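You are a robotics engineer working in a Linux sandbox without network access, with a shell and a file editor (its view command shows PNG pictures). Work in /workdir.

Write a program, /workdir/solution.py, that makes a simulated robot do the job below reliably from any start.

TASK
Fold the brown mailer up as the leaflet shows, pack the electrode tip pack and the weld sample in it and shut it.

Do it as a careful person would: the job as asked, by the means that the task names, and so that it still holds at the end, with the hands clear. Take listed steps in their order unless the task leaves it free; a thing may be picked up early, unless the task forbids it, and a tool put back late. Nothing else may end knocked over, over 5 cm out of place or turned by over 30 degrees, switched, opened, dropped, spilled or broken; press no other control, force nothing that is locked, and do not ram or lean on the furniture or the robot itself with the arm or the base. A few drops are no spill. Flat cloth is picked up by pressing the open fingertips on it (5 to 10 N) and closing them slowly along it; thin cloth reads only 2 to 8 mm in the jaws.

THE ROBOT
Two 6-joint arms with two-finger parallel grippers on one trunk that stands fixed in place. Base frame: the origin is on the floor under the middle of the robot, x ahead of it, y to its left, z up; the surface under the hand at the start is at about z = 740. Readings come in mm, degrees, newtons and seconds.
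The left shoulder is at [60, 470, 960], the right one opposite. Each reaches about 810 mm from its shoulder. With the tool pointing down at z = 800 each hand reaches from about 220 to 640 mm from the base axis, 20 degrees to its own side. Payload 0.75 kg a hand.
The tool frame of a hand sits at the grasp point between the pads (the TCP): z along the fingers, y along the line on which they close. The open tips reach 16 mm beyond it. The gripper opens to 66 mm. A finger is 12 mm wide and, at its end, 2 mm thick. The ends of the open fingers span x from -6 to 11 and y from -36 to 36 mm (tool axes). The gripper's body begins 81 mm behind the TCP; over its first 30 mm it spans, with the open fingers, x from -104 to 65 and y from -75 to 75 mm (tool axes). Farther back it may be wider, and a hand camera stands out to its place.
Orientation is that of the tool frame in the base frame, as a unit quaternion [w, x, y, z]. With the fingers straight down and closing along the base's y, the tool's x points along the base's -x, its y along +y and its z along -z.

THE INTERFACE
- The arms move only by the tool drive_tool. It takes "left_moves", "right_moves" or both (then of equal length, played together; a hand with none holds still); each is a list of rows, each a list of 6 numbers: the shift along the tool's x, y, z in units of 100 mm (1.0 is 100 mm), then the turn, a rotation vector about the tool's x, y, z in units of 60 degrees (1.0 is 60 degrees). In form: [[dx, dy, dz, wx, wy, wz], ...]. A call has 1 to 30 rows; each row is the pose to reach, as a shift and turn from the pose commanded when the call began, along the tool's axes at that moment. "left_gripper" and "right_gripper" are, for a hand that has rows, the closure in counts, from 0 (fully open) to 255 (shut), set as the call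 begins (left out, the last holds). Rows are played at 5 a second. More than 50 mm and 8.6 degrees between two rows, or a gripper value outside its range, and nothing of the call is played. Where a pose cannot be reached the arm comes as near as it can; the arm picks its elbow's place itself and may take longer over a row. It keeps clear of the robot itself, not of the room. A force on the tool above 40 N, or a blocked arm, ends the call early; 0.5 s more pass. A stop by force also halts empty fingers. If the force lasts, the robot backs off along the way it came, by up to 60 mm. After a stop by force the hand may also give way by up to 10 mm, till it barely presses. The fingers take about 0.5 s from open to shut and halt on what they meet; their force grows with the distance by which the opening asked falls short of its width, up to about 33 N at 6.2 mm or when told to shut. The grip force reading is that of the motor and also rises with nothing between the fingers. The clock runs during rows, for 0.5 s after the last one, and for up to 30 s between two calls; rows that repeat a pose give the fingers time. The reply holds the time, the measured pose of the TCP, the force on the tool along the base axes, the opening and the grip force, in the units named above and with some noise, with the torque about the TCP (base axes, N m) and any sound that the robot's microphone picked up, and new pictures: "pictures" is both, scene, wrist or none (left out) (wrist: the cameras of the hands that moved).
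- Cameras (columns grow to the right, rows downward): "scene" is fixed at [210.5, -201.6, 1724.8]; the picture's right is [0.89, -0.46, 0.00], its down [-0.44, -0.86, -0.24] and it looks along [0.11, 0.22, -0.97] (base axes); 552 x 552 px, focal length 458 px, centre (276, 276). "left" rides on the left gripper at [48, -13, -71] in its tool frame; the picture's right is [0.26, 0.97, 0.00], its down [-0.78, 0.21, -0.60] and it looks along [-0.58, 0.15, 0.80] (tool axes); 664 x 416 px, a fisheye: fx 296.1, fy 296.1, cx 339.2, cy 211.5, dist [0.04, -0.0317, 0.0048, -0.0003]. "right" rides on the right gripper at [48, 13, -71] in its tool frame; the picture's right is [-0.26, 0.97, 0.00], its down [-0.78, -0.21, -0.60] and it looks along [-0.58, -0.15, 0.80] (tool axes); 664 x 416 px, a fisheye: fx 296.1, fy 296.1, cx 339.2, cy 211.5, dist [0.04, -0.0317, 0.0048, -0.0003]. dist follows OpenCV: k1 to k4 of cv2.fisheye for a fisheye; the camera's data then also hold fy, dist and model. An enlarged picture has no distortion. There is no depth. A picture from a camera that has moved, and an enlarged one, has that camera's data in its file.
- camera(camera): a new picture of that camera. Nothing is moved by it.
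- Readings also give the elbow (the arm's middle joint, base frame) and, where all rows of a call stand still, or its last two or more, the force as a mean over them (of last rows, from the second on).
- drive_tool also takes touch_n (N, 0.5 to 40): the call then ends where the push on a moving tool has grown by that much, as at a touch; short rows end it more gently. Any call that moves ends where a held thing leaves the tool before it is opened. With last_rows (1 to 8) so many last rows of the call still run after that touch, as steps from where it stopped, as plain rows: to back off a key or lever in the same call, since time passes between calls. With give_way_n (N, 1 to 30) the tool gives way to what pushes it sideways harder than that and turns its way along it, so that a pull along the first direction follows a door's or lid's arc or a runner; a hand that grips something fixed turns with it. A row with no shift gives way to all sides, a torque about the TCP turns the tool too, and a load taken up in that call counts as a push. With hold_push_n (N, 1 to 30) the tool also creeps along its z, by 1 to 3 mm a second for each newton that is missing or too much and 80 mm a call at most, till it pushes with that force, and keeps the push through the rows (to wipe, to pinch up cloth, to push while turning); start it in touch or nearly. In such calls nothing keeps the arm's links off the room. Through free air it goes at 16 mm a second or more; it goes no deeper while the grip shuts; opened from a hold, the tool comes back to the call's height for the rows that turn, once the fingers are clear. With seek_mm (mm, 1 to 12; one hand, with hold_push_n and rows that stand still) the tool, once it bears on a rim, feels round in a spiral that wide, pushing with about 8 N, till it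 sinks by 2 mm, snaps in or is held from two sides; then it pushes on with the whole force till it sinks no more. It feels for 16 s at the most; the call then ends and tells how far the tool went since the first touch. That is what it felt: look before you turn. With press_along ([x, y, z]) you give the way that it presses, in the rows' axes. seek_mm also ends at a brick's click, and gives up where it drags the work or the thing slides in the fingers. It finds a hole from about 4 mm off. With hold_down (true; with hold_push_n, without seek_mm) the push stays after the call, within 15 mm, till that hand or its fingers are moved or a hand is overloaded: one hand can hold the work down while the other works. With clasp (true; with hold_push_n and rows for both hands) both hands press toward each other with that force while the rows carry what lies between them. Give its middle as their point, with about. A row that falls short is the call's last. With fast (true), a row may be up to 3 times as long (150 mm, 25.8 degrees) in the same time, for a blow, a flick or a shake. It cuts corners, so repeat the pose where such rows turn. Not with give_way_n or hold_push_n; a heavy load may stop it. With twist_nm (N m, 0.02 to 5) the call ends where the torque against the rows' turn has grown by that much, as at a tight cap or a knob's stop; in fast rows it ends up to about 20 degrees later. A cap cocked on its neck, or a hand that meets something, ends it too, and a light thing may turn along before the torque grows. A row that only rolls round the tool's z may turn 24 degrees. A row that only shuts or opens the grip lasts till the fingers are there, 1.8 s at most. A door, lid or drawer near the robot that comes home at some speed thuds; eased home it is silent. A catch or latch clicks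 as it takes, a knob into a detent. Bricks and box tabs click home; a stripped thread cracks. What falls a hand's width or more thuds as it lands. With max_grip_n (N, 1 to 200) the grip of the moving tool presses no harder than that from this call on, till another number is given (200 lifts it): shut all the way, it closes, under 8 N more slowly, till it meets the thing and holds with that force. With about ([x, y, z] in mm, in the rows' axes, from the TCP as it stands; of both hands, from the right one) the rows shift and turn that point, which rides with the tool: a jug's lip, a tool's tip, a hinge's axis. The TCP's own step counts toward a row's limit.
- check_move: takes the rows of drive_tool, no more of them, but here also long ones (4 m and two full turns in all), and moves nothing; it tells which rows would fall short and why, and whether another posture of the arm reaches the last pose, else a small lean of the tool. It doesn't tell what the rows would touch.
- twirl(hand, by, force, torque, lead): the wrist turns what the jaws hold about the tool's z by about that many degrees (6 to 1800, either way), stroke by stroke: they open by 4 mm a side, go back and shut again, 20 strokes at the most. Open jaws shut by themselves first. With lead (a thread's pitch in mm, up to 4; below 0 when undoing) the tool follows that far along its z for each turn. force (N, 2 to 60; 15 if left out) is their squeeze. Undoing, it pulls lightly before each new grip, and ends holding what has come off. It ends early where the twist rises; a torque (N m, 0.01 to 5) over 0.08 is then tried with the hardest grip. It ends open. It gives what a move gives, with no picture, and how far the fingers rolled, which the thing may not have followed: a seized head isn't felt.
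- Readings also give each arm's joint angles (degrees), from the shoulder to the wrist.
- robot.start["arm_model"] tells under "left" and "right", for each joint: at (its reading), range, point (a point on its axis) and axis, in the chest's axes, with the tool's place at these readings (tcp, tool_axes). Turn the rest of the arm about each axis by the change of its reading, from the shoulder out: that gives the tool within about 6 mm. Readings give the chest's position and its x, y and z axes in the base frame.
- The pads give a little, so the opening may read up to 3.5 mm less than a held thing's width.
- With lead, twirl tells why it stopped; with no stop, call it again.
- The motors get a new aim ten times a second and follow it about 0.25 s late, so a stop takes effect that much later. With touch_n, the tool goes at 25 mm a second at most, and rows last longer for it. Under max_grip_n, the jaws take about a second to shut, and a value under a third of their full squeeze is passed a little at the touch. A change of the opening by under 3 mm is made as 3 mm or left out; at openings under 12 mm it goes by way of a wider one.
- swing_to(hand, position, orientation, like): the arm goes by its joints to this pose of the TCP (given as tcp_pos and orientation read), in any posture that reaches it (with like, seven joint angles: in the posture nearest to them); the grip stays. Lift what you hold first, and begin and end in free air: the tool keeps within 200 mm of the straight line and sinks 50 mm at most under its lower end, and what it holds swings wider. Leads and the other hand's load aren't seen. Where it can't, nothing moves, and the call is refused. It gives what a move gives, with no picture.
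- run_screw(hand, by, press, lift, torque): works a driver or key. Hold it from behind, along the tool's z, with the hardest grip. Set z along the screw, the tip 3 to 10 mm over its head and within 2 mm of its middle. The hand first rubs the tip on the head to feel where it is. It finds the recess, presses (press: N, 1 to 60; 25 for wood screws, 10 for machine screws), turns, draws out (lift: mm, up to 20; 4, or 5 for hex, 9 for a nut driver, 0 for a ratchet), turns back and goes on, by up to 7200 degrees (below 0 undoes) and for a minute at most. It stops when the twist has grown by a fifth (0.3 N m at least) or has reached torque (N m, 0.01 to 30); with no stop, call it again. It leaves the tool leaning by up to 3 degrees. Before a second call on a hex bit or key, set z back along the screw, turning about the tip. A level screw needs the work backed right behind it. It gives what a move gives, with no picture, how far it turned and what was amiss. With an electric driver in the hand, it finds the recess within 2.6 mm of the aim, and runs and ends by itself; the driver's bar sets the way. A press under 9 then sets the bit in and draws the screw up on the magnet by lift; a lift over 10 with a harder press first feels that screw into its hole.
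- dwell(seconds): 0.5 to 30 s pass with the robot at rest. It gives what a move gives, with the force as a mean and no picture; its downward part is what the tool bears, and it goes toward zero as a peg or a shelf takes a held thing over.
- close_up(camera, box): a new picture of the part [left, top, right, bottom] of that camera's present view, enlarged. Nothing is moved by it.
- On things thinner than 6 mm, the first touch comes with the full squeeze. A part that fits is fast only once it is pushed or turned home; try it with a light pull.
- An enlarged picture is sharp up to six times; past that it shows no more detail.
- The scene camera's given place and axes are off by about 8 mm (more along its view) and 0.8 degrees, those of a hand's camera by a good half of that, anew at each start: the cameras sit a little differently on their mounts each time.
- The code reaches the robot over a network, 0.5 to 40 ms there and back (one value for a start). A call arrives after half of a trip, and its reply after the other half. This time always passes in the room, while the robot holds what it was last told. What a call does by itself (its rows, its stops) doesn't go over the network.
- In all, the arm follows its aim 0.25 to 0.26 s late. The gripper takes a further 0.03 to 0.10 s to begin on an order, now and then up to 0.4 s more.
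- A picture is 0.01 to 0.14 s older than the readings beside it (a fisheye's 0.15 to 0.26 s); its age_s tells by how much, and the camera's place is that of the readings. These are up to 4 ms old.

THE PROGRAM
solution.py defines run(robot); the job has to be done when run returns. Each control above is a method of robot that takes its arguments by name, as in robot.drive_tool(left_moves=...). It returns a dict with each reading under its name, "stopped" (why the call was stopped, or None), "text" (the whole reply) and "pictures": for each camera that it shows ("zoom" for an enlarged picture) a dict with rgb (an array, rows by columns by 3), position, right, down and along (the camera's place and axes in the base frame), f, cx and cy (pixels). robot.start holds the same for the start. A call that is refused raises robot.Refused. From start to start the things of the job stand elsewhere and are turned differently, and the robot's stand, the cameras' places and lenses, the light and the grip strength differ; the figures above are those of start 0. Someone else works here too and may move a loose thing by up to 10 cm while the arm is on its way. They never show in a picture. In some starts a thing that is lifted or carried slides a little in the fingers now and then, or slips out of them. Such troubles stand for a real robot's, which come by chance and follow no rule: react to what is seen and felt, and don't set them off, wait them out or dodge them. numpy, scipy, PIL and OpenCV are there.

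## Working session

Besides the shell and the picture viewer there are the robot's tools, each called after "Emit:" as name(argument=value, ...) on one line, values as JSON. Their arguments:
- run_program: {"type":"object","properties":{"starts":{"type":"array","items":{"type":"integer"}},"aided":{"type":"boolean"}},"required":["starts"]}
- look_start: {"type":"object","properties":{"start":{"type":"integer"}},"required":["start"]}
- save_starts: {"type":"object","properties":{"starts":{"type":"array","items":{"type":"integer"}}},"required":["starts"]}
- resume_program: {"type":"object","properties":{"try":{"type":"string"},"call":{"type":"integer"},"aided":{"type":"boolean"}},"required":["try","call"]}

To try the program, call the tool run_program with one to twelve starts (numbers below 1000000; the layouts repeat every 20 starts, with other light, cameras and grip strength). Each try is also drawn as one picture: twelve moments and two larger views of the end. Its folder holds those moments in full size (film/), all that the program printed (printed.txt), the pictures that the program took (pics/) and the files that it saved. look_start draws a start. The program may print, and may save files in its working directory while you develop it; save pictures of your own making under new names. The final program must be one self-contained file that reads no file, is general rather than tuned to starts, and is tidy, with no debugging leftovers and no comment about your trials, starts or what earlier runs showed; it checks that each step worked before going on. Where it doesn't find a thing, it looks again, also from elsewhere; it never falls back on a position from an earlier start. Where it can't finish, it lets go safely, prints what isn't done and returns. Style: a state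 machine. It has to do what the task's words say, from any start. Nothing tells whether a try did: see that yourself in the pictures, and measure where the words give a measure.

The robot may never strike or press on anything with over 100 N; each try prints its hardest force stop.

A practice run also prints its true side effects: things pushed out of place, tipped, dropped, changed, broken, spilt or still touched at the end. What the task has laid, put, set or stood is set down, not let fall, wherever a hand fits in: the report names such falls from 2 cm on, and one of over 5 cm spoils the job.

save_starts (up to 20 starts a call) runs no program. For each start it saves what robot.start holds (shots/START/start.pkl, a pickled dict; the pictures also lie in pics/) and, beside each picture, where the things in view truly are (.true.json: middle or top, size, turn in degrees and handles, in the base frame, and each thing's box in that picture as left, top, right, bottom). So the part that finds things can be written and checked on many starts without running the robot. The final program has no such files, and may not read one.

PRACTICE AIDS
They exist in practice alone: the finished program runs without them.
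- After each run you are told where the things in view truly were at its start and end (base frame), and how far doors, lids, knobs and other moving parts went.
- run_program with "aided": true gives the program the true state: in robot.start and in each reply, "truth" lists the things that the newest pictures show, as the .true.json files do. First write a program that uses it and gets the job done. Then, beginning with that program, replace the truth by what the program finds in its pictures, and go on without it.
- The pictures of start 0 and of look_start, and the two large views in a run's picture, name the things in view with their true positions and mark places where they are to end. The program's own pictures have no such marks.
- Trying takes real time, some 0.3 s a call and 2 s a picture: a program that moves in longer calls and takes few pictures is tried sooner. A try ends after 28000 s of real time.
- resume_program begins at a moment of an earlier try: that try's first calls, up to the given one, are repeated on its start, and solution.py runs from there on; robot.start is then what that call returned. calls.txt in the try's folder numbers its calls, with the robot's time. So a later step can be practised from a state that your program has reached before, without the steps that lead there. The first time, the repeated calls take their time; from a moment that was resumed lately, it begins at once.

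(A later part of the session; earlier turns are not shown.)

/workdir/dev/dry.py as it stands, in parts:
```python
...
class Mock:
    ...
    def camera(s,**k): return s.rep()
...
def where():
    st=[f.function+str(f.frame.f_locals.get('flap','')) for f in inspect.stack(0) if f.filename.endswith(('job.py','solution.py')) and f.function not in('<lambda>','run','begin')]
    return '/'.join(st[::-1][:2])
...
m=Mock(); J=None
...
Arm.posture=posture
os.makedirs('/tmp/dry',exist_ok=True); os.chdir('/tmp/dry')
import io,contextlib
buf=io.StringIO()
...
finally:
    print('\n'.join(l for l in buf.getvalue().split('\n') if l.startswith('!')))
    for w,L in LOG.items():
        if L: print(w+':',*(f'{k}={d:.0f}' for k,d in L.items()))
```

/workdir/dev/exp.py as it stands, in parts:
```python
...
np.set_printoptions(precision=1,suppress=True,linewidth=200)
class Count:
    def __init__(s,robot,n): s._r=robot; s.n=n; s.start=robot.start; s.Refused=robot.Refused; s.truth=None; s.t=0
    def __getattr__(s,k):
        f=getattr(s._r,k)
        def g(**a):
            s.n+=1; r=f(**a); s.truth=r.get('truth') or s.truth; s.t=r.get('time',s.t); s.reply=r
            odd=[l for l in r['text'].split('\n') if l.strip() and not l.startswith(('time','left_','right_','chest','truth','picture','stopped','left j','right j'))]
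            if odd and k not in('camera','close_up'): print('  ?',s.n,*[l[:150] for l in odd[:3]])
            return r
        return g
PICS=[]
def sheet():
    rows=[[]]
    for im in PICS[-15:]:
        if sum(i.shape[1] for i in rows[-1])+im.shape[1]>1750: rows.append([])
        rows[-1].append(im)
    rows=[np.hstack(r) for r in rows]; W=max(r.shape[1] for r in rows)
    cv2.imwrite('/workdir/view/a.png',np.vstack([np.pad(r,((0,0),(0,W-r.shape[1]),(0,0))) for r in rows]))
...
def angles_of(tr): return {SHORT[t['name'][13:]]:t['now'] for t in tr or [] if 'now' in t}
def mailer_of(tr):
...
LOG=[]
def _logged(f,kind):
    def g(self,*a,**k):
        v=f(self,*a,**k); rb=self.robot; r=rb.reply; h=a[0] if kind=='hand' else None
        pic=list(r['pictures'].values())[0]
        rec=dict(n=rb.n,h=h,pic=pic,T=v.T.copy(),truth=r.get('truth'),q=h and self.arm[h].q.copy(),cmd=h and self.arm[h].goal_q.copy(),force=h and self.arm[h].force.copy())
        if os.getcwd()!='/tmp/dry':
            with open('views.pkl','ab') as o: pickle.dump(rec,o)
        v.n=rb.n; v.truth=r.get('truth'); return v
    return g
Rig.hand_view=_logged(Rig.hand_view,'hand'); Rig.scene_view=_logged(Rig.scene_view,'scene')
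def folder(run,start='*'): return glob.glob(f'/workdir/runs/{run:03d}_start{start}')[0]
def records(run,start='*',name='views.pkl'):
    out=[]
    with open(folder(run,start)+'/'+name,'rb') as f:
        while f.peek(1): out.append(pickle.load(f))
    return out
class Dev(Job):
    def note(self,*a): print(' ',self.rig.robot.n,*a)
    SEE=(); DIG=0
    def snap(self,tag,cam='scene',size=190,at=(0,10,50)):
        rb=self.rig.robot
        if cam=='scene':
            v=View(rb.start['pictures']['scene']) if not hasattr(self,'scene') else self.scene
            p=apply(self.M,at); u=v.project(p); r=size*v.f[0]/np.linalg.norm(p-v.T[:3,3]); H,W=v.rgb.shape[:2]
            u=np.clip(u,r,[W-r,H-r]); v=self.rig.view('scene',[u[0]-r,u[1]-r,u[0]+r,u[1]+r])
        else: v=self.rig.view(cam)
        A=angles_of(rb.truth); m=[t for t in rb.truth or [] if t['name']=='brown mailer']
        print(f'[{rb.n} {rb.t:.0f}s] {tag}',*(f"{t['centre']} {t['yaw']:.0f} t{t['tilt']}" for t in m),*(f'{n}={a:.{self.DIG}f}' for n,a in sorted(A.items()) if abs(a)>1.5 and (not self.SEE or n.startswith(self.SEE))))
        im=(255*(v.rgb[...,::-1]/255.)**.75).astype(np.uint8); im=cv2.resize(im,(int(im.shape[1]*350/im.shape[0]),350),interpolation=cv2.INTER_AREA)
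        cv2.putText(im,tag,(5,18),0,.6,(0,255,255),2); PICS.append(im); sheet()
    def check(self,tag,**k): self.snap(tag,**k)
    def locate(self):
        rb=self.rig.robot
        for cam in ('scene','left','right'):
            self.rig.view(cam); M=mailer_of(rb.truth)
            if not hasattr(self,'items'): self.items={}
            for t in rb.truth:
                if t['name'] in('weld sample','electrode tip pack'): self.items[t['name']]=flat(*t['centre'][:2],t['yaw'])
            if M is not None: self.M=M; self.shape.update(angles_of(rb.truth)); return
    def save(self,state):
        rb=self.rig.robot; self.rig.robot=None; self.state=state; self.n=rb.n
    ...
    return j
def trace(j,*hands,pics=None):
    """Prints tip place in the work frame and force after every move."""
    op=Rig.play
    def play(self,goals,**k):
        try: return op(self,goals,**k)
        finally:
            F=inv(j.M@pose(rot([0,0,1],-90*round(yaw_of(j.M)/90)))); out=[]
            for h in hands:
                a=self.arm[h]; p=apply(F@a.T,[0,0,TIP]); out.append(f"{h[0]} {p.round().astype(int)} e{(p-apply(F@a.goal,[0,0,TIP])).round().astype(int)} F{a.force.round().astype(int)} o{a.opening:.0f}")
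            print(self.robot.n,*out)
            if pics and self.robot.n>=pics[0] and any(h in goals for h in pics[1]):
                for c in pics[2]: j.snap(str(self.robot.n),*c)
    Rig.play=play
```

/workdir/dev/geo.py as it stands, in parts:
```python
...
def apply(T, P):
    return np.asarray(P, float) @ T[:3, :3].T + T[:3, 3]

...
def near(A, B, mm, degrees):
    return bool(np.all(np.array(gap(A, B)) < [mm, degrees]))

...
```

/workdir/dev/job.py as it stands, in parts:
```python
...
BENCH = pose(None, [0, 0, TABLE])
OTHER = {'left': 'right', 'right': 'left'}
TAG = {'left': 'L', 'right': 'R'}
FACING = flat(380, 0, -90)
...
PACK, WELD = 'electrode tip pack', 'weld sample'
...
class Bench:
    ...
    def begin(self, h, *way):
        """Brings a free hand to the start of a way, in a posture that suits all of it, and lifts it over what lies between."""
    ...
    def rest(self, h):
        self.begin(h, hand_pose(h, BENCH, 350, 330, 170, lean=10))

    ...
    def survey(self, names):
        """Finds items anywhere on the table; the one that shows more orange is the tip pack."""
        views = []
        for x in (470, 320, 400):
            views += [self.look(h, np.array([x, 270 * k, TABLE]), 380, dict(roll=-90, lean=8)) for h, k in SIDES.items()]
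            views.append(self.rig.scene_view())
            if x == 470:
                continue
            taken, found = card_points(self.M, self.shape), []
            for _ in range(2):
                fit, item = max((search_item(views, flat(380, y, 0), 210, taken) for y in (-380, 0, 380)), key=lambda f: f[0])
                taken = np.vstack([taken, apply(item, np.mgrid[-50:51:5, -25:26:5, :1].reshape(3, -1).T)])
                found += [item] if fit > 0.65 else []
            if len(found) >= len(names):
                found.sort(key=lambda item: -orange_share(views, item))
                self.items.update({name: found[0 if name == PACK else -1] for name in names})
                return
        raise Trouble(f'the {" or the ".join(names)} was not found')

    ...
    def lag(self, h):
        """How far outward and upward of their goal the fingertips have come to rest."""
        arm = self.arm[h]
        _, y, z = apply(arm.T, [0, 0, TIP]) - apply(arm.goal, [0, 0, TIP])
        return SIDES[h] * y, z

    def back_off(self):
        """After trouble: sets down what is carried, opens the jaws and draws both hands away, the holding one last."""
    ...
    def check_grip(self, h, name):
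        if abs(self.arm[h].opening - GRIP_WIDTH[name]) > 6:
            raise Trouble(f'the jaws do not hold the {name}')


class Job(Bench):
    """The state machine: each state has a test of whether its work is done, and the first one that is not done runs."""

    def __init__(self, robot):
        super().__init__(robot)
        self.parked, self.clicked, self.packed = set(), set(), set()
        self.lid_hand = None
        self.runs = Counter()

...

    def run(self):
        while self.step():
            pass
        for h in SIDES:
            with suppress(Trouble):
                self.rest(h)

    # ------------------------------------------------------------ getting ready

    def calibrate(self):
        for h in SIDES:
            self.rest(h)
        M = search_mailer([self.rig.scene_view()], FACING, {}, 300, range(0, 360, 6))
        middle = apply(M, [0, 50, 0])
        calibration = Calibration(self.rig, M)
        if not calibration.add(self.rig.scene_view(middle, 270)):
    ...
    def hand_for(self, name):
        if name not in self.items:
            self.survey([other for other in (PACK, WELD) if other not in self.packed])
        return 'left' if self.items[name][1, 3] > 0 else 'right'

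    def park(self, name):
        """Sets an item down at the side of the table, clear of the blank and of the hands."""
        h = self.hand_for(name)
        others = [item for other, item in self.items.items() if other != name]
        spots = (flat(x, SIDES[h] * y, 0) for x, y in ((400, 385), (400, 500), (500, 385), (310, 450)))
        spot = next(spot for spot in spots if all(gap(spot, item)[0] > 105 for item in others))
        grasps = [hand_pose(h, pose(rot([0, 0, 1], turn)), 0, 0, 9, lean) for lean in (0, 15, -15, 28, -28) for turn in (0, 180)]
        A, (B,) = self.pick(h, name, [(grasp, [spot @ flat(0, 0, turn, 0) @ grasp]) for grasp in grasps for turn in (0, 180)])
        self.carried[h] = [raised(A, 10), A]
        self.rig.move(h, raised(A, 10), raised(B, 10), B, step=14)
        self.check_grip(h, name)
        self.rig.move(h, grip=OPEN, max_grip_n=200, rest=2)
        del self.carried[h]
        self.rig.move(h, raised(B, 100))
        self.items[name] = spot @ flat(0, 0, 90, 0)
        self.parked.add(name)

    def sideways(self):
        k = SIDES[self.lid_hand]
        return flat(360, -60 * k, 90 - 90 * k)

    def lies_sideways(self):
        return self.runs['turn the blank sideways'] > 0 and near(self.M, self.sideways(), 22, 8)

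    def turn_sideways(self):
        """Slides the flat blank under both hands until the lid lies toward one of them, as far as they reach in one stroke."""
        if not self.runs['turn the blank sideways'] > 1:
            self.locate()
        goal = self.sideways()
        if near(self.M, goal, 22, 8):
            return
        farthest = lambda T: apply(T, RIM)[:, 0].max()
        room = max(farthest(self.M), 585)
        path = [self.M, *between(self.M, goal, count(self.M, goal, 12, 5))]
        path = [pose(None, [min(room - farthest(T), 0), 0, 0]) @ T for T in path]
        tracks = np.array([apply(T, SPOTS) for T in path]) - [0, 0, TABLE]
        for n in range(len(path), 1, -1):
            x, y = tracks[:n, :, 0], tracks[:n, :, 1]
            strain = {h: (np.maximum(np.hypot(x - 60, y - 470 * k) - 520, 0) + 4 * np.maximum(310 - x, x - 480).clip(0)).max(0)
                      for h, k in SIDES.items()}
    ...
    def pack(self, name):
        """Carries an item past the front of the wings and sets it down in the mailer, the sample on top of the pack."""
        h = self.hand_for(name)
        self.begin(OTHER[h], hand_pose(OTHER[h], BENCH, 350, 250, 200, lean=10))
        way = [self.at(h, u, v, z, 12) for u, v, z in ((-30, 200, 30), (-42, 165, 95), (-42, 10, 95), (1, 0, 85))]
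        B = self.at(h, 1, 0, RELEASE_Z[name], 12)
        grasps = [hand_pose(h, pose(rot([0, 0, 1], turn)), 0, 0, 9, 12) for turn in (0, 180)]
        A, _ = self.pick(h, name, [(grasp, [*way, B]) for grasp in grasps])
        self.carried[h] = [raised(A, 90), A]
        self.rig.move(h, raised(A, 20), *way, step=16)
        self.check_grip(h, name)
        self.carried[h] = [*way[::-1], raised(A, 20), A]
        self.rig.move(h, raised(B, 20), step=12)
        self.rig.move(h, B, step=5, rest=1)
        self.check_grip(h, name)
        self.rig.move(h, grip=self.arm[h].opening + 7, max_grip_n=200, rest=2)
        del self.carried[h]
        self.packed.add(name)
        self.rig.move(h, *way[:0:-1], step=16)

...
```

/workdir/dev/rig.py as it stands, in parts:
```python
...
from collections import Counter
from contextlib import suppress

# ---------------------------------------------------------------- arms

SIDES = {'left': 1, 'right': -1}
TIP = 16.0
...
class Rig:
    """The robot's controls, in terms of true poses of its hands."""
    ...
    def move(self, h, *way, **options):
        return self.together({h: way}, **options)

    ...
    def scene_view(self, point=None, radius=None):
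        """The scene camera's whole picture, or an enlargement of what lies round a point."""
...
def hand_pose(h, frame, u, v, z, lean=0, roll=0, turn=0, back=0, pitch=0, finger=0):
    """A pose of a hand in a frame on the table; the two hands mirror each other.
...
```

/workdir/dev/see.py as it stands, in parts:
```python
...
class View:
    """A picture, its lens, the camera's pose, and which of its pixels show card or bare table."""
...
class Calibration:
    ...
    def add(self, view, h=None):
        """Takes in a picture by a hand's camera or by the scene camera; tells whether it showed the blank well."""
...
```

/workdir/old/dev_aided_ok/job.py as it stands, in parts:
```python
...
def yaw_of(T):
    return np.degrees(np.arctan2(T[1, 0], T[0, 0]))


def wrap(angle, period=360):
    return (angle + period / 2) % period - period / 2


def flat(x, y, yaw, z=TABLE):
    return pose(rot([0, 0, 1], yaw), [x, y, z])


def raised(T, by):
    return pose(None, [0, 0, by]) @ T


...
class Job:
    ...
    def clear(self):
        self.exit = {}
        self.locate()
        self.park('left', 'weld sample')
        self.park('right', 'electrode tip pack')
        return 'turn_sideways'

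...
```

```bash
cd /workdir; python3 - <<'E'
j=open('/workdir/dev/job.py').read()
a=j.index("class Job(Bench):"); b=j.index("    # ------------------------------------------------------------ getting ready")
j=j[:a]+'''class State(NamedTuple):
    aim: str
    done: bool
    action: Callable
    outcomes: list = [{}]
    tries: int = 4


class Job(Bench):
    """The state machine: each state has a test of whether its work is done, and the first one that is not done runs."""

    def __init__(self, robot):
        super().__init__(robot)
        self.parked, self.clicked, self.packed, self.lost_over_box = set(), set(), set(), set()
        self.lid_hand = None
        self.runs = Counter()

    def states(self):
        """The states in their order; outcomes are the hinge angles that an action may leave, the wanted ones first."""
        s, runs = self.shape, self.runs
        shutting = runs['shut the lid'] > 0 and s['lid'] > 25
        yield State('calibrate the cameras', self.M is not None, self.calibrate, [])
        for name in (WELD, PACK):
            yield State(f'put the {name} aside', name in self.parked, partial(self.park, name), [] if name == WELD else [{}], 5)
        yield State('turn the blank sideways', s['front'] > 30 or near(self.M, self.sideways(), 22, 8), self.turn_sideways, tries=9)
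        yield State('raise the front wall', s['front'] > 74 or runs['raise the back wall'], self.raise_front, [{'front': 84, 'back': 12}])
        yield State('raise the back wall', s['back'] > 72 or runs['turn the front to the robot'], self.raise_back, [{'back': 81}])
        yield State('turn the front to the robot', shutting or near(self.M, FACING, 32, 10), self.face_robot, tries=8)
        for h, t in TAG.items():
            ears = {'fear' + t: 94, 'bear' + t: 94}
            yield State(f'fold the {h} ears', s['outer' + t] > 20 or min(s[ear] for ear in ears) > 75, partial(self.fold_ears, h), [ears])
        for h, t in reversed(TAG.items()):
            aim = f'lock the {h} side wall'
            walls = [dict(zip(('outer' + t, 'top' + t, 'inner' + t), a)) for a in ((90, 83, 97), (45, 48, 63), (50, 0, 0))]
            yield State(aim, s['outer' + t] > 80 and (h in self.clicked or runs[aim] > 1), partial(self.lock_side, h), walls)
        for h, t in TAG.items():
            yield State(f'fold the {h} wing', shutting or s['wing' + t] > 82, partial(self.fold_wing, h), [{'wing' + t: 94}])
        yield State('fold the tuck flap', s['lid'] < -25 or len(self.packed) == 2, self.fold_tuck, [{'lid': -38, 'tuck': 51}])
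        for name in (PACK, WELD):
            yield State(f'pack the {name}', name in self.packed, partial(self.pack, name), [{'wingL': 94, 'wingR': 94}], 6)
        yield State('shut the lid', s['lid'] > 86 and s['tuck'] > 78, self.shut_lid, [{'lid': 91, 'tuck': 88}, {'lid': 50, 'tuck': 70}])

    def attempt(self, aim, action):
        try:
            action()
        except Trouble as trouble:
            print(f'trying to {aim}: {trouble}')
            self.back_off()

    def step(self, state):
        """Runs a state's action and then looks at what came of it."""
        self.runs[state.aim] += 1
        before = self.shape.copy()
        self.attempt(state.aim, state.action)
        if state.outcomes:
            hinges = list(state.outcomes[0])
            guesses = state.outcomes + [{name: before[name] for name in hinges}] * bool(hinges)
            self.attempt('see the mailer', partial(self.locate, guesses=guesses, doubtful=hinges))

    def run(self):
        while (state := next((state for state in self.states() if not state.done), None)) and self.runs[state.aim] < state.tries:
            self.step(state)
        for h in SIDES:
            with suppress(Trouble):
                self.rest(h)
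        print(f'not done: could not {state.aim}, nor do what comes after it' if state else 'done: the mailer is folded, packed and shut')

'''+j[b:]
j=j.replace("""    def lies_sideways(self):
        return self.runs['turn the blank sideways'] > 0 and near(self.M, self.sideways(), 22, 8)

""","").replace("""        if not self.runs['turn the blank sideways'] > 1:
            self.locate()
        goal = self.sideways()
        if near(self.M, goal, 22, 8):
            return
""","        goal = self.sideways()\n")
j=j.replace("            for _ in range(2):\n                fit, item","            for _ in names:\n                fit, item").replace("if len(found) >= len(names):","if len(found) == len(names):")
j=j.replace("""        h = self.hand_for(name)
        self.begin(OTHER[h], hand_pose(OTHER[h], BENCH, 350, 250, 200, lean=10))
""","""        try:
            h = self.hand_for(name)
        except Trouble:
            if name not in self.lost_over_box:
                raise
            self.packed.add(name)
            return
        self.rest(OTHER[h])
""")
old=j[j.index("        self.rig.move(h, raised(A, 20), *way, step=16)"):j.index("        self.rig.move(h, grip=self.arm[h].opening + 7")]
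j=j.replace(old,"""        self.rig.move(h, raised(A, 20), *way[:2], step=16)
        self.check_grip(h, name)
        self.carried[h] = [*way[::-1], raised(A, 20), A]
        self.lost_over_box.add(name)
        self.rig.move(h, *way[2:], raised(B, 20), step=14)
        self.rig.move(h, B, step=5, rest=1)
        self.check_grip(h, name)
""")
j=j.replace("lost_over_box","over_box")
open('/workdir/dev/job.py','w').write(j)
r=open('/workdir/dev/rig.py').read()
r=r.replace("from contextlib import suppress\n","from contextlib import suppress\nfrom functools import partial\nfrom typing import Callable, NamedTuple\n")
open('/workdir/dev/rig.py','w').write(r)

e=open('/workdir/dev/exp.py').read()
head=e[:e.index('LOG=[]')]
tail=e[e.index('def trace('):]
head=head.replace("if odd and k not in('camera','close_up'): print('  ?',s.n,*[l[:150] for l in odd[:3]])","if odd and k not in('camera','close_up'): log('  ?',s.n,*[l[:150] for l in odd[:3]])")
head=head.replace("class Count:","def log(*a):\n    with open('log.txt','a') as f: print(*a,file=f)\nclass Count:")
mid='''SEEN=[]
def _logged(f,kind):
    def g(self,*a,**k):
        v=f(self,*a,**k); rb=self.robot; r=rb.reply; h=a[0] if kind=='hand' else None
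        pic=list(r['pictures'].values())[0]
        SEEN.append(dict(n=rb.n,h=h,pic=pic,T=v.T.copy(),slack=v.slack,truth=r.get('truth'),q=h and self.arm[h].q.copy())); del SEEN[:-12]
        return v
    return g
Rig.hand_view=_logged(Rig.hand_view,'hand'); Rig.scene_view=_logged(Rig.scene_view,'scene')
def folder(run,start='*'): return glob.glob(f'/workdir/runs/{run:03d}_start{start}')[0]
def records(run,start='*',name='looks.pkl'):
    out=[]
    with open(folder(run,start)+'/'+name,'rb') as f:
        while f.peek(1): out.append(pickle.load(f))
    return out
def views_of(rec): return [View(s['pic'],s['T'],s['slack']) for s in rec['seen']]
def keep(**rec):
    if os.getcwd()!='/tmp/dry':
        with open('looks.pkl','ab') as o: pickle.dump(rec,o)
def fmt(T): return f'({T[0,3]:.0f},{T[1,3]:.0f},{yaw_of(T):.0f})'
class Dev(Job):
    stop=None
    def truth(self): return sum((s['truth'] or [] for s in SEEN),[])
    def snap(self,tag,cam='scene',size=190,at=(0,10,50)):
        rb=self.rig.robot; keepn=SEEN[:]
        v=self.rig.scene_view(apply(self.M,at),size) if cam=='scene' else View(rb.camera(camera=cam)['pictures'][cam],np.eye(4),0); SEEN[:]=keepn
        log(f'[{rb.n}] {tag}',*(f'{n}={a:.0f}' for n,a in sorted(angles_of(rb.truth).items()) if abs(a)>1.5))
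        im=(255*(v.rgb[...,::-1]/255.)**.75).astype(np.uint8); im=cv2.resize(im,(int(im.shape[1]*350/im.shape[0]),350),interpolation=cv2.INTER_AREA)
        cv2.putText(im,tag,(5,18),0,.6,(0,255,255),2); PICS.append(im); sheet()
    def calibrate(self):
        super().calibrate(); Mt=mailer_of(self.truth())
        self.gauge=self.M@inv(Mt) if Mt is not None else np.eye(4); log('gauge',fmt(self.M),self.gauge[:2,3],*(a.offset for a in self.arm.values()))
    def locate(self,hands=SIDES,guesses=({},),doubtful=()):
        SEEN.clear(); M0,s0=self.M,self.shape.copy(); ok=False
        try: super().locate(hands,guesses,doubtful); ok=True
        finally:
            tr=self.truth(); Mt=mailer_of(tr); A=angles_of(tr); err=''
            keep(kind='locate',seen=SEEN[:],M0=M0,s0=s0,guesses=guesses,doubtful=doubtful,M=self.M,shape=self.shape.copy(),gauge=self.gauge,ok=ok)
            if Mt is not None: Mt=self.gauge@Mt; err=f'err {(self.M-Mt)[:2,3]} {wrap(yaw_of(self.M)-yaw_of(Mt)):.1f}'
            log(f'   see[{self.rig.robot.n}]',len(SEEN),fmt(self.M),err,*(f'{n}={a:.0f}/{A[n]:.0f}' if n in A else f'{n}={a:.0f}' for n,a in self.shape.items() if n in doubtful or abs(a-A.get(n,a))>5))
    def items_err(self,tag):
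        tr={t['name']:t for t in self.truth()}; out=[]
        for n,T in self.items.items():
            if n in tr: Tt=self.gauge@flat(*tr[n]['centre'][:2],tr[n]['yaw']); out.append(f'{n[:4]} {fmt(T)} err {(T-Tt)[:2,3]} {wrap(yaw_of(T)-yaw_of(Tt),180):.0f}')
            else: out.append(f'{n[:4]} {fmt(T)}')
        log('  ',tag,*out)
    def survey(self,names):
        SEEN.clear()
        try: super().survey(names)
        finally: keep(kind='survey',seen=SEEN[:],M=self.M,shape=self.shape.copy(),gauge=self.gauge); self.items_err('survey')
    def pick(self,h,name,grasps):
        SEEN.clear(); was=self.items[name]; A=None
        try: A,r=super().pick(h,name,grasps); return A,r
        finally:
            keep(kind='pick',seen=SEEN[:],M=self.M,shape=self.shape.copy(),gauge=self.gauge,item=was,name=name)
            t=[t for t in self.truth() if t['name']==name]
            log('   pick',name[:4],len(SEEN)//2,f'o{self.arm[h].opening:.1f}',t and A is not None and apply(A,[0,0,TIP])[:2]-apply(self.gauge,t[-1]['centre'])[:2])
    def hold_front(self,h,*a):
        super().hold_front(h,*a); log(f'   hold {h} o{self.arm[h].opening:.1f} g{self.rig.robot.reply[h+"_grip_force"]:.0f} lag',np.array(self.lag(h)))
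    def hold_flat(self,h,*a,**k):
        super().hold_flat(h,*a,**k); log(f'   flat {h} lag',np.array(self.lag(h)),self.arm[h].force)
    def attempt(self,aim,action):
        def act():
            try: action()
            except Trouble as t: log('   TROUBLE',self.rig.robot.n,t); raise
        super().attempt(aim,act)
    def step(self,state):
        rb=self.rig.robot
        if self.stop and self.stop in state.aim: raise SystemExit
        self.n=rb.n; self.rig.robot=None; pickle.dump(self,open(f'{rb.n}.pkl','wb')); self.rig.robot=rb
        log(f'[{rb.n} {rb.t:.0f}s] {state.aim}'); super().step(state)
    def go(self,stop=None):
        self.stop=stop
        try: self.run()
        except SystemExit: pass
        print('runs:',*(f'{k}={n};' for k,n in self.runs.items() if n>1))
def load(robot,run,n,start='*'):
    j=pickle.load(open(f'{folder(run,start)}/{n}.pkl','rb')); j.rig.robot=Count(robot,j.n); j.rig.robot.start=pickle.load(open(f'{folder(run,start)}/start.pkl','rb')); pickle.dump(j.rig.robot.start,open('start.pkl','wb')); return j
def fresh(robot):
    pickle.dump(dict(robot.start),open('start.pkl','wb')); return Dev(Count(robot,0))
'''
tail=tail.replace("print(self.robot.n,*out)","log(self.robot.n,*out)")
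open('/workdir/dev/exp.py','w').write(head+mid+tail)

d=open('/workdir/dev/dry.py').read()
a=d.index("AFTER={"); b=d.index("os.makedirs('/tmp/dry'")
d=d[:a]+'''import job
TR=m.start['truth']
def cal(self):
    self.M=mailer_of(TR); self.gauge=np.eye(4); self.lid_hand='left' if abs(yaw_of(self.M))<=95 else 'right'
    for h in SIDES: self.rest(h)
Dev.calibrate=cal
job.fit_mailer=lambda views,M,shapes,d:(M,dict(shapes[0]))
ITEMS=[flat(*t['centre'][:2],t['yaw']) for n_ in (PACK,WELD) for t in TR if t['name']==n_]
def si(views,around,reach,taken):
    if reach<150: return 1,around@flat(0,0,90,0)
    return next(((1,T) for T in ITEMS if np.linalg.norm(taken[:,:2]-T[:2,3],axis=1).min()>10),(0,around))
job.search_item=si; job.orange_share=lambda v,T:-T[1,3]
Dev.check_grip=lambda *a:None
def step(self,state):
    global J; J=self; t=m.t; Job.step(self,state)
    if self.runs[state.aim]>1: print('! again',state.aim)
Dev.step=step; exp.log=lambda *a:None
def attempt(self,aim,action):
    try: action()
    except Trouble as t: print('! TROUBLE',aim,t)
Dev.attempt=attempt
'''+d[b:]
d=d.replace("print('\\n'.join(l for l in buf.getvalue().split('\\n') if l.startswith('!')))","print(n,f'{m.t:.0f}s',*(l for l in buf.getvalue().split('\\n') if l.startswith(('!','not'))))")
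d=d.replace("f.function not in('<lambda>','run','begin')","f.function not in('<lambda>','run','begin','step','attempt')")
d=d.replace("        if L: print(w+':'","        if len(sys.argv)<3: L={k:d for k,d in L.items() if not k.startswith('finger-') and (k!='J5' or d<13) and (d<8 or k.endswith(('plate','easel','hands')) and d<20)}\n        if L: print('  ',w+':'")
open('/workdir/dev/dry.py','w').write(d)
E
cat > solution.py <<'E'
import sys; sys.path.insert(0,'/workdir/dev')
from exp import *
def run(robot):
    fresh(robot).go()
E
time python3 dev/dry.py 1 2>&1 | tail -40
```

```text
1 635s
   rest l: ~hands=1
   locate/look l: ~hands=1
   locate/look r: ~hands=1 hands=1
   turn_sideways l: ~hands=1
   raise_front/hold_flat l: ~hands=1
   raise_back/hold_flat r: ~hands=1
   raise_back l: cam-table=7 rail-tuck=7 cam-tuck=1
   face_robot r: ~hands=1 hands=1 d405-lid=2 d405-tuck=0 wrist-lid=7 wrist-tuck=6
   fold_ears/hold_front r: ~hands=1
   fold_ears/hold_front l: ~hands=1
   lock_side/hold_front l: ~hands=1
   lock_side/roll_side r: rail-innerR=1
   lock_side/hold_front r: ~hands=1
   lock_side/roll_side l: rail-innerL=1
   fold_wing/hold_front r: ~hands=1
   fold_wing/hold_front l: ~hands=1
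   fold_tuck/hold_front l: ~hands=1
   fold_tuck r: rail-tuck=1 wrist-tuck=7
   pack/rest l: ~hands=1
   pack/rest r: ~hands=1
   shut_lid/hold_rim l: ~hands=1
real	0m26.820s
user	0m26.597s
sys	0m0.328s
```

```bash
cd /workdir; ls; ls dev; wc -l dev/*.py; cat dev/geo.py dev/model.py
```

```text
dev
old
pics
runs
shots
solution.py
start0
view
__pycache__
after.py
cal1.pkl
dry.py
exp.py
geo.py
job.py
maps.py
model.py
plate.py
probe.py
reach.py
rig.py
see.py
sil.py
vis0.py
    1 dev/after.py
  112 dev/dry.py
  133 dev/exp.py
  108 dev/geo.py
  637 dev/job.py
   15 dev/maps.py
   33 dev/model.py
    7 dev/plate.py
   14 dev/probe.py
   11 dev/reach.py
  227 dev/rig.py
  260 dev/see.py
   11 dev/sil.py
   53 dev/vis0.py
 1622 total
import numpy as np
from scipy.spatial.transform import Rotation as Rot

TABLE = 740.0

def unit(v):
    v = np.asarray(v, float)
    return v / np.linalg.norm(v)

def rot(axis, deg):
    x, y, z = unit(axis)
    K = np.array([[0, -z, y], [z, 0, -x], [-y, x, 0]])
    a = np.radians(deg)
    return np.eye(3) + np.sin(a) * K + (1 - np.cos(a)) * K @ K

def pose(R=None, p=(0, 0, 0)):
    T = np.eye(4)
    if R is not None:
        T[:3, :3] = R
    T[:3, 3] = p
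    return T

def inv(T):
    return pose(T[:3, :3].T, -T[:3, :3].T @ T[:3, 3])

def apply(T, P):
    return np.asarray(P, float) @ T[:3, :3].T + T[:3, 3]

def turn_about(point, axis, deg):
    R = rot(axis, deg)
    return pose(R, np.asarray(point, float) - R @ point)

def rotvec(R):
    return Rot.from_matrix(R).as_rotvec(degrees=True)

def from_rotvec(v):
    return Rot.from_rotvec(v, degrees=True).as_matrix()

def nudge(x):
    """The small motion with the rotation vector x[:3] and the shift x[3:]."""
    return pose(from_rotvec(x[:3]), x[3:])

def blend(A, B, s):
    return pose(A[:3, :3] @ from_rotvec(s * rotvec(A[:3, :3].T @ B[:3, :3])), A[:3, 3] + s * (B[:3, 3] - A[:3, 3]))

def gap(A, B):
    return np.linalg.norm(A[:3, 3] - B[:3, 3]), np.linalg.norm(rotvec(A[:3, :3].T @ B[:3, :3]))

def near(A, B, mm, degrees):
    return bool(np.all(np.array(gap(A, B)) < [mm, degrees]))

def aim(z, y):
    z = unit(z)
    y = unit(np.asarray(y, float) - z * np.dot(y, z))
    return np.column_stack([np.cross(y, z), y, z])

def yaw_of(T):
    return np.degrees(np.arctan2(T[1, 0], T[0, 0]))

def wrap(angle, period=360):
    return (angle + period / 2) % period - period / 2

def flat(x, y, yaw, z=TABLE):
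    return pose(rot([0, 0, 1], yaw), [x, y, z])

def raised(T, by):
    return pose(None, [0, 0, by]) @ T

def backed(T, by):
    return T @ pose(None, [0, 0, -by])

def read_pose(r, side):
    return pose(Rot.from_quat(r[side + '_orientation'], scalar_first=True).as_matrix(), r[side + '_tcp_pos'])

class Kin:
    USED = [0, 1, 3, 4, 5, 6]
    def __init__(self, start, side):
        m = start['arm_model'][side]
        chest = pose(np.array(start['chest axes']).T, start['chest position'])
        self.at = np.array(m['at'])[self.USED]
        self.range = np.array(m['range'])[self.USED]
        self.point = apply(chest, np.array(m['point'])[self.USED])
        self.axis = np.array([unit(a) for a in np.array(m['axis'])[self.USED]]) @ chest[:3, :3].T
        self.home = chest @ pose(Rot.from_matrix(np.array(m['tool_axes']).T).as_matrix(), m['tcp'])
    def fk(self, q, full=False):
        T = np.eye(4)
        pts, axs = [], []
        for p, a, d in zip(self.point, self.axis, np.asarray(q) - self.at):
            pts.append(T[:3, :3] @ p + T[:3, 3])
            axs.append(T[:3, :3] @ a)
            T = T @ turn_about(p, a, d)
        T = T @ self.home
        return (T, np.array(pts), np.array(axs)) if full else T
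    def jac(self, q):
        T, pts, axs = self.fk(q, True)
        return T, np.vstack([np.radians(np.cross(axs, T[:3, 3] - pts)).T, axs.T])
    def ik(self, T, q):
        q = np.array(q, float)
        W = np.array([1, 1, 1, 3, 3, 3.])
        for _ in range(60):
            C, J = self.jac(q)
            e = np.r_[T[:3, 3] - C[:3, 3], rotvec(T[:3, :3] @ C[:3, :3].T)] * W
            if np.linalg.norm(e) < 0.02:
                break
            J = J * W[:, None]
            d = np.linalg.solve(J.T @ J + 1e-3 * np.eye(6), J.T @ e)
            q = np.clip(q + d * min(1, 20 / np.abs(d).max()), self.range[:, 0], self.range[:, 1])
        return q, np.linalg.norm(e)
from geo import *

CARD = 2.6
def _sym(half):
    return half + [(-x, y) for x, y in reversed(half) if x]
def _symy(half):
    return half + [(x, -y) for x, y in reversed(half)]
_EAR = [(80, 49.6), (118.6, 49.6), (122.6, 53.6), (122.6, 86.6), (97.6, 101.4), (80, 102.8)]
_WING = [(72, 107), (80.5, 108), (88.5, 111), (97, 116.3), (105, 123.6), (113, 133.4), (121.2, 145), (121.2, 170.2), (72, 187.2)]
# name: (parent, point on the crease, crease axis, outline in the flat blank)
PANELS = {
    'base': (None, (0, 0), (1, 0), _sym([(83.2, -46.5), (83.2, 46.5)])),
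    'front': ('base', (0, -46.5), (-1, 0), _sym([(0, -93.3), (5.5, -94.8), (9.5, -98.8), (11, -104.3), (80.6, -104.3), (80.6, -46.5)])),
    'back': ('base', (0, 46.5), (1, 0), _sym([(80.6, 46.5), (80.6, 104.7)])),
    'lid': ('back', (0, 104.5), (1, 0), _sym([(73, 104.5), (73, 194.3)])),
    'tuck': ('lid', (0, 194.1), (1, 0), _sym([(67.8, 194.1), (67.8, 223.5), (66.2, 232), (61.5, 239), (54.2, 243.6), (45.8, 245.2)])),
}
for _tag, _s in (('R', 1), ('L', -1)):
    _m = lambda pts: [(_s * x, y) for x, y in pts]
    PANELS.update({
        'fear' + _tag: ('front', (_s * 79.9, 0), (0, -_s), _m([(x, -y) for x, y in _EAR])),
        'bear' + _tag: ('back', (_s * 79.9, 0), (0, -_s), _m(_EAR)),
        'wing' + _tag: ('lid', (_s * 72, 0), (0, -_s), _m(_WING)),
        'outer' + _tag: ('base', (_s * 83.2, 0), (0, -_s), _m(_symy([(83.2, 46.6), (89, 47.9), (142.2, 47.9)]))),
        'top' + _tag: ('outer' + _tag, (_s * 141.3, 0), (0, -_s), _m(_symy([(141.3, 43.9), (148.1, 43.6)]))),
        'inner' + _tag: ('top' + _tag, (_s * 148.1, 0), (0, -_s), _m(_symy([(148.1, 43.6), (204.6, 40.8), (204.6, 9.6), (207.6, 8)]))),
    })

def panel_frames(angles):
    frames = {}
    for name, (parent, at, axis, _) in PANELS.items():
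        frames[name] = np.eye(4) if parent is None else frames[parent] @ turn_about((*at, CARD / 2), (*axis, 0), angles.get(name, 0))
    return frames
```

```bash
cd /workdir; cat dev/see.py
```

```text
from model import *
import cv2
from scipy.ndimage import map_coordinates
from scipy.optimize import least_squares
from scipy.spatial import cKDTree

# ---------------------------------------------------------------- seeing

# How far a camera may lie from its calibrated pose: degrees about its axes, then millimetres along them.
HAND_SLACK = np.repeat([0.3, 1.0], 3)
SCENE_SLACK = np.repeat([0.03, 0.3], 3)


def camera_pose(picture):
    axes = np.array([picture['right'], picture['down'], picture['along']]).T
    return pose(Rot.from_matrix(axes).as_matrix(), picture['position'])


class View:
    """A picture, its lens, the camera's pose, and which of its pixels show card or bare table."""

    def __init__(self, picture, T, slack):
        self.rgb, self.T, self.slack = picture['rgb'], T, slack
        self.f = np.array([picture['f'], picture.get('fy', picture['f'])])
        self.c = np.array([picture['cx'], picture['cy']]) - 0.5
        self.k = picture['dist'] if picture.get('model') == 'fisheye' else None
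        red, _, blue = cv2.split(cv2.GaussianBlur(self.rgb.astype('f4'), (0, 0), 0.8))
        self.warm = red - blue
        tint = self.warm / (red + blue + 10)
        bluish = tint[(tint < -0.12) & (blue > 60)]
        self.tint = tint - (np.clip(np.median(bluish) + 0.23, -0.07, 0.07) if bluish.size > 500 else 0)
        self.card, self.table = self.tint > 0.13, self.tint < -0.14
        self.evidence = self.card - 1.5 * self.table

    def project(self, P, T=None):
        Q = apply(inv(self.T if T is None else T), P)
        if self.k is None:
            return Q[..., :2] / np.maximum(Q[..., 2:], 1) * self.f + self.c
        r = np.hypot(Q[..., 0], Q[..., 1]) + 1e-9
        t = np.minimum(np.arctan2(r, Q[..., 2]), 1.6)
        return Q[..., :2] * (t * np.polyval([*self.k[::-1], 1], t * t) / r)[..., None] * self.f + self.c

    def at(self, layer, P):
        return sample(layer, self.project(P))

    def silhouette(self, P, scale, T=None):
        """The mask, enlarged by scale, that the mailer covers when the points of its rims lie at P."""
        mask = np.zeros(np.round(np.array(self.card.shape) * scale).astype(int), np.uint8)
        corners = np.round(((self.project(P, T) + 0.5) * scale - 0.5) * 8).astype(np.int32)
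        for loop in np.split(corners, RIM_LOOPS):
            cv2.fillPoly(mask, [loop], 1, shift=3)
        return mask

    def edges(self, P, along, T, reach):
        """For rim points on the silhouette: their indices, and the normal and place of the nearest step from card to table."""
        mask, uv = self.silhouette(P, 3, T), self.project(P, T)
        normal = (self.project(P + along, T) - uv)[:, ::-1] * [1, -1]
        normal /= np.linalg.norm(normal, axis=1, keepdims=True) + 1e-9
        free = [~np.any([sample(mask, (uv + side * d * normal) * 3 + 1) for d in (0.7, 2, 4, 7)], axis=0) for side in (1, -1)]
        index = np.flatnonzero((free[0] != free[1]) & RIM_STRAIGHT)
        uv, normal = uv[index], normal[index] * np.where(free[0][index], 1, -1)[:, None]
        s = np.arange(-reach - 4, reach + 4.1, 0.5)
        line = uv[:, None] + normal[:, None] * s[:, None]
        warm = sample(self.warm, line, order=1)
        step = warm[:, 6:-10] - warm[:, 10:-6]
        strength = step * sample(self.card, line[:, :-16]) * sample(self.table, line[:, 16:]) * np.exp(-(s[8:-8] / reach) ** 2 / 2)
        best = np.clip(strength.argmax(1), 1, step.shape[1] - 2)
        a, b, c = (step[np.arange(len(best)), best + i] for i in (-1, 0, 1))
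        shift = s[8:-8][best] + 0.5 * np.clip((a - c) / np.minimum(2 * (a - 2 * b + c), -1e-3), -1, 1)
        found = strength.max(1) > 6
        return index[found], normal[found], (uv + normal * shift[:, None])[found]


def sample(layer, uv, order=0):
    layer = layer.view(np.uint8) if layer.dtype == bool else layer
    return map_coordinates(layer, [uv[..., 1], uv[..., 0]], order=order)


def rims():
    """Points round both faces of every panel: place, direction, panel, whether it is no corner, and where the loops end."""
    rows, ends = [], []
    for i, (*_, outline) in enumerate(PANELS.values()):
        outline = np.array(outline, float)
        for z in (0, CARD):
            for a, b in zip(outline, np.roll(outline, -1, 0)):
                n = max(2, int(np.linalg.norm(b - a) / 4))
                rows += [(*(a + (b - a) * k / n), z, *unit(b - a), 0, i, k > 0) for k in range(n)]
            ends.append(len(rows))
    rows = np.array(rows)
    return rows[:, :3], rows[:, 3:6], rows[:, 6].astype(int), rows[:, 7] > 0, ends[:-1]


RIM, RIM_ALONG, RIM_PANEL, RIM_STRAIGHT, RIM_LOOPS = rims()


def shrunk(by):
    """The rim points, drawn in toward the middles of their panels."""
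    middles = np.array([[*np.mean(outline, axis=0), 0] for *_, outline in PANELS.values()])
    return RIM + by * (middles[RIM_PANEL] - RIM)


def rim_points(M, shape, points=RIM):
    frames = (M @ np.array(list(panel_frames(shape).values())))[RIM_PANEL]
    return np.einsum('nij,nj->ni', frames[:, :3, :3], points) + frames[:, :3, 3]


def refine(views, M, shape, hinges, reaches=(20, 12, 7, 4, 3), free_camera=False):
    """Fits the mailer's silhouette to the card's edges, by its pose and the hinges, each with its doubt, or by the camera's pose.

    Returns the pose, the shape, the cameras' poses, the number of edge points that agree and the fit's information matrix.
    """
    n = 3 + len(hinges)
    spread = np.concatenate([[40, 40, 15], list(hinges.values()), *(view.slack for view in views)])
    if free_camera:
        spread = np.repeat([1e-3, 6, 30], 3)

    def unpack(x):
        return (M @ flat(*x[:3], 0), shape | {name: shape.get(name, 0) + d for name, d in zip(hinges, x[3:])},
                [view.T @ nudge(d) for view, d in zip(views, x[n:].reshape(-1, 6))])

    def misses(x, found):
        place, folds, cameras = unpack(x)
        P = rim_points(place, folds)
        return np.concatenate([((view.project(P[index], T) - target) * normal).sum(1)
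                               for view, T, (index, normal, target) in zip(views, cameras, found)])

    x = np.zeros(len(spread))
    for reach in reaches:
        place, folds, cameras = unpack(x)
        P = rim_points(place, folds)
        along = rim_points(place, folds, RIM + RIM_ALONG) - P
        found = [view.edges(P, along, T, reach) for view, T in zip(views, cameras)]
        r = misses(x, found)
        J = np.column_stack([misses(x + 0.01 * e, found) - r for e in np.eye(len(x))]) / 0.01
        d = np.zeros(len(x))
        for _ in range(8):
            w = 0.4 / (1 + ((r + J @ d) / max(0.8, reach / 4)) ** 2) / max(1, reach / 4) ** 2
            H = J.T @ (J * w[:, None]) + np.diag(spread ** -2.0)
            d = -np.linalg.solve(H, J.T @ (w * r) + x / spread ** 2)
        x += d
    return *unpack(x), int((np.abs(r + J @ d) < 1.5).sum()), H


def search(paint, points, weights, around, reach, turns, cell):
    """The pose near a guess at which weighted points gather the most of the evidence that paint gives for places in the room."""
    n = int(reach / cell)
    m = n + int(np.hypot(*points[:, :2].T).max() / cell) + 2
    grid = np.moveaxis(np.mgrid[-m:m + 1, -m:m + 1, :1], 0, -1)[:, :, 0] * cell + around[:3, 3]
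    maps = {z: paint(grid + [0, 0, z]).astype('f4') for z in set(points[:, 2])}
    best = (-np.inf, around)
    for yaw in yaw_of(around) + np.array(turns):
        cells = np.round(points @ rot([0, 0, 1], yaw).T / cell).astype(int) + m - n
        score = sum(w * maps[z][i:i + 2 * n + 1, j:j + 2 * n + 1] for w, z, (i, j, _) in zip(weights.tolist(), points[:, 2], cells))
        score = cv2.blur(score, (3, 3))
        if score.max() > best[0]:
            i, j = np.unravel_index(score.argmax(), score.shape)
            best = (score.max(), flat(*grid[m - n + i, m - n + j, :2], yaw))
    return best


def search_mailer(views, around, shape, reach, turns):
    points = rim_points(np.eye(4), shape, shrunk(0.15))[::7]
    points[:, 2] = np.round(points[:, 2] / 14) * 14
    paint = lambda P: sum(view.at(view.evidence, P) for view in views)
    return search(paint, points, np.full(len(points), 1 / len(points)), around, reach, turns, 5)[1]


def overlap(views, M, shape):
    """How much card, less bare table, the mailer's silhouette covers; and the worst share of bare table in it."""
    P, gain, bare = rim_points(M, shape), 0.0, 0.0
    for view in views:
        mask = view.silhouette(P, 1).view(bool)
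        card, table = view.card[mask].sum(), view.table[mask].sum()
        gain += card - 1.5 * table - 0.1 * mask.sum()
        bare = max(bare, table / (card + table + 2000))
    return gain, bare


def card_points(M, shape):
    return np.vstack([rim_points(M, shape, shrunk(by))[::2] for by in (0, 0.25, 0.5, 0.75)])


def fit_mailer(views, M, shapes, doubtful):
    """The pose and shape that explain the views best, from guessed shapes whose doubtful hinges may stand anyhow; or None."""
    fits = []
    for guess in shapes:
        found = search_mailer(views, M, guess, 120, range(-30, 31, 5))
        for place in [M] if near(found, M, 12, 6) else [M, found]:
            loose = {name: 3 for name, F in panel_frames(guess).items() if F[2, 2] < 0.999} | dict.fromkeys(doubtful, 8)
            place, shape = refine(views, place, guess, loose, reaches=(20, 12, 7))[:2]
            for name in doubtful:
                low, high = {'lid': (-70, 95), 'fron': (0, 130), 'back': (0, 130), 'oute': (0, 95)}.get(name[:4], (-30, 125))
                merit = lambda angle: overlap(views, place, shape | {name: angle})[0] - 1.5 * abs(angle - guess.get(name, 0))
                shape[name] = max([shape[name], *range(low, high + 1, 5)], key=merit)
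            place, shape, _, agree, _ = refine(views, place, shape, loose, reaches=(10, 6, 4, 3))
            gain, bare = overlap(views, place, shape)
            if agree > 60 and bare < 0.06:
                fits.append((gain, place, shape))
    return max(fits, key=lambda fit: fit[0])[1:] if fits else None


def search_item(views, around, reach, taken, size=(95, 49)):
    """The fit and the pose of the oblong near a guess that no view shows as bare table, away from places that are taken."""
    x, y = np.mgrid[-57.5:58:5, -35:36:5].reshape(2, -1)
    beyond = np.maximum(np.abs(x) - size[0] / 2, np.abs(y) - size[1] / 2)
    inside, outside = beyond < -2, beyond > 3
    points = np.c_[x, y, np.full(len(x), 4)][inside | outside]
    weights = (inside / inside.sum() - outside / outside.sum())[inside | outside]
    tree = cKDTree(taken[:, :2])

    def paint(P):
        free = np.any([view.at(view.table, P) for view in views], axis=0)
        return ~free & (tree.query(P[..., :2], distance_upper_bound=9)[0] > 9)

    rough = search(paint, points, weights, around, reach, range(0, 180, 8), 4)[1]
    return search(paint, points, weights, rough, 10, range(-8, 9), 1.25)


def orange_share(views, item):
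    P = apply(item, np.mgrid[-40:41:4, -20:21:2, 16:17].reshape(3, -1).T)
    return max(np.mean(view.at(view.tint, P) > 0.33) for view in views)


class Calibration:
    """Finds the arms' joint offsets and the cameras' true places from their pictures of the flat blank."""

    SPREAD = np.r_[60, 60, 20, [0.8] * 3, 8, 8, 14, ([1, 1, 1, 2.5, 2.5, 2.5] + [0.45] * 3 + [4.5, 4.5, 8]) * 2]

    def __init__(self, rig, M):
        self.rig, self.guess, self.M = rig, M, M
        self.scene, self.mounts = rig.scene, {h: arm.mount for h, arm in rig.arm.items()}
        self.offsets = {h: arm.offset for h, arm in rig.arm.items()}
        self.x, self.sightings = np.zeros(len(self.SPREAD)), []

    def unpack(self, x):
        arms = {h: (self.offsets[h] + d[:6], self.mounts[h] @ nudge(d[6:])) for h, d in zip(self.mounts, x[9:].reshape(2, 12))}
        return self.guess @ flat(*x[:3], 0), self.scene @ nudge(x[3:9]), arms

    def misses(self, x):
        M, scene, arms = self.unpack(x)
        out = [x / self.SPREAD]
        for h, q, seen, weight in self.sightings:
            D = inv(M @ seen) @ (self.rig.arm[h].kin.fk(q + arms[h][0]) @ arms[h][1] if h else scene)
            out.append(weight @ np.r_[rotvec(D[:3, :3]), D[:3, 3]])
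        return np.concatenate(out)

    def add(self, view, h=None):
        """Takes in a picture by a hand's camera or by the scene camera; tells whether it showed the blank well."""
        M = search_mailer([view], self.M, {}, 50, range(-9, 10, 3))
        _, _, (T,), agree, H = refine([view], M, {}, {}, reaches=(25, 15, 10, 6, 4, 3, 3), free_camera=True)
        view.T = T
        if agree < 60 or overlap([view], M, {})[1] > 0.04:
            return False
        weight = np.linalg.cholesky(np.linalg.inv(np.linalg.inv(H[3:, 3:]) + np.diag(view.slack ** 2))).T
        self.sightings.append((h, h and self.rig.arm[h].q.copy(), inv(M) @ T, weight))
        self.x = least_squares(self.misses, self.x, x_scale=self.SPREAD, loss='soft_l1', f_scale=2, ftol=1e-5).x
        self.M, self.rig.scene, arms = self.unpack(self.x)
        for side, arm in self.rig.arm.items():
            arm.offset, arm.mount = arms[side]
        return True
```

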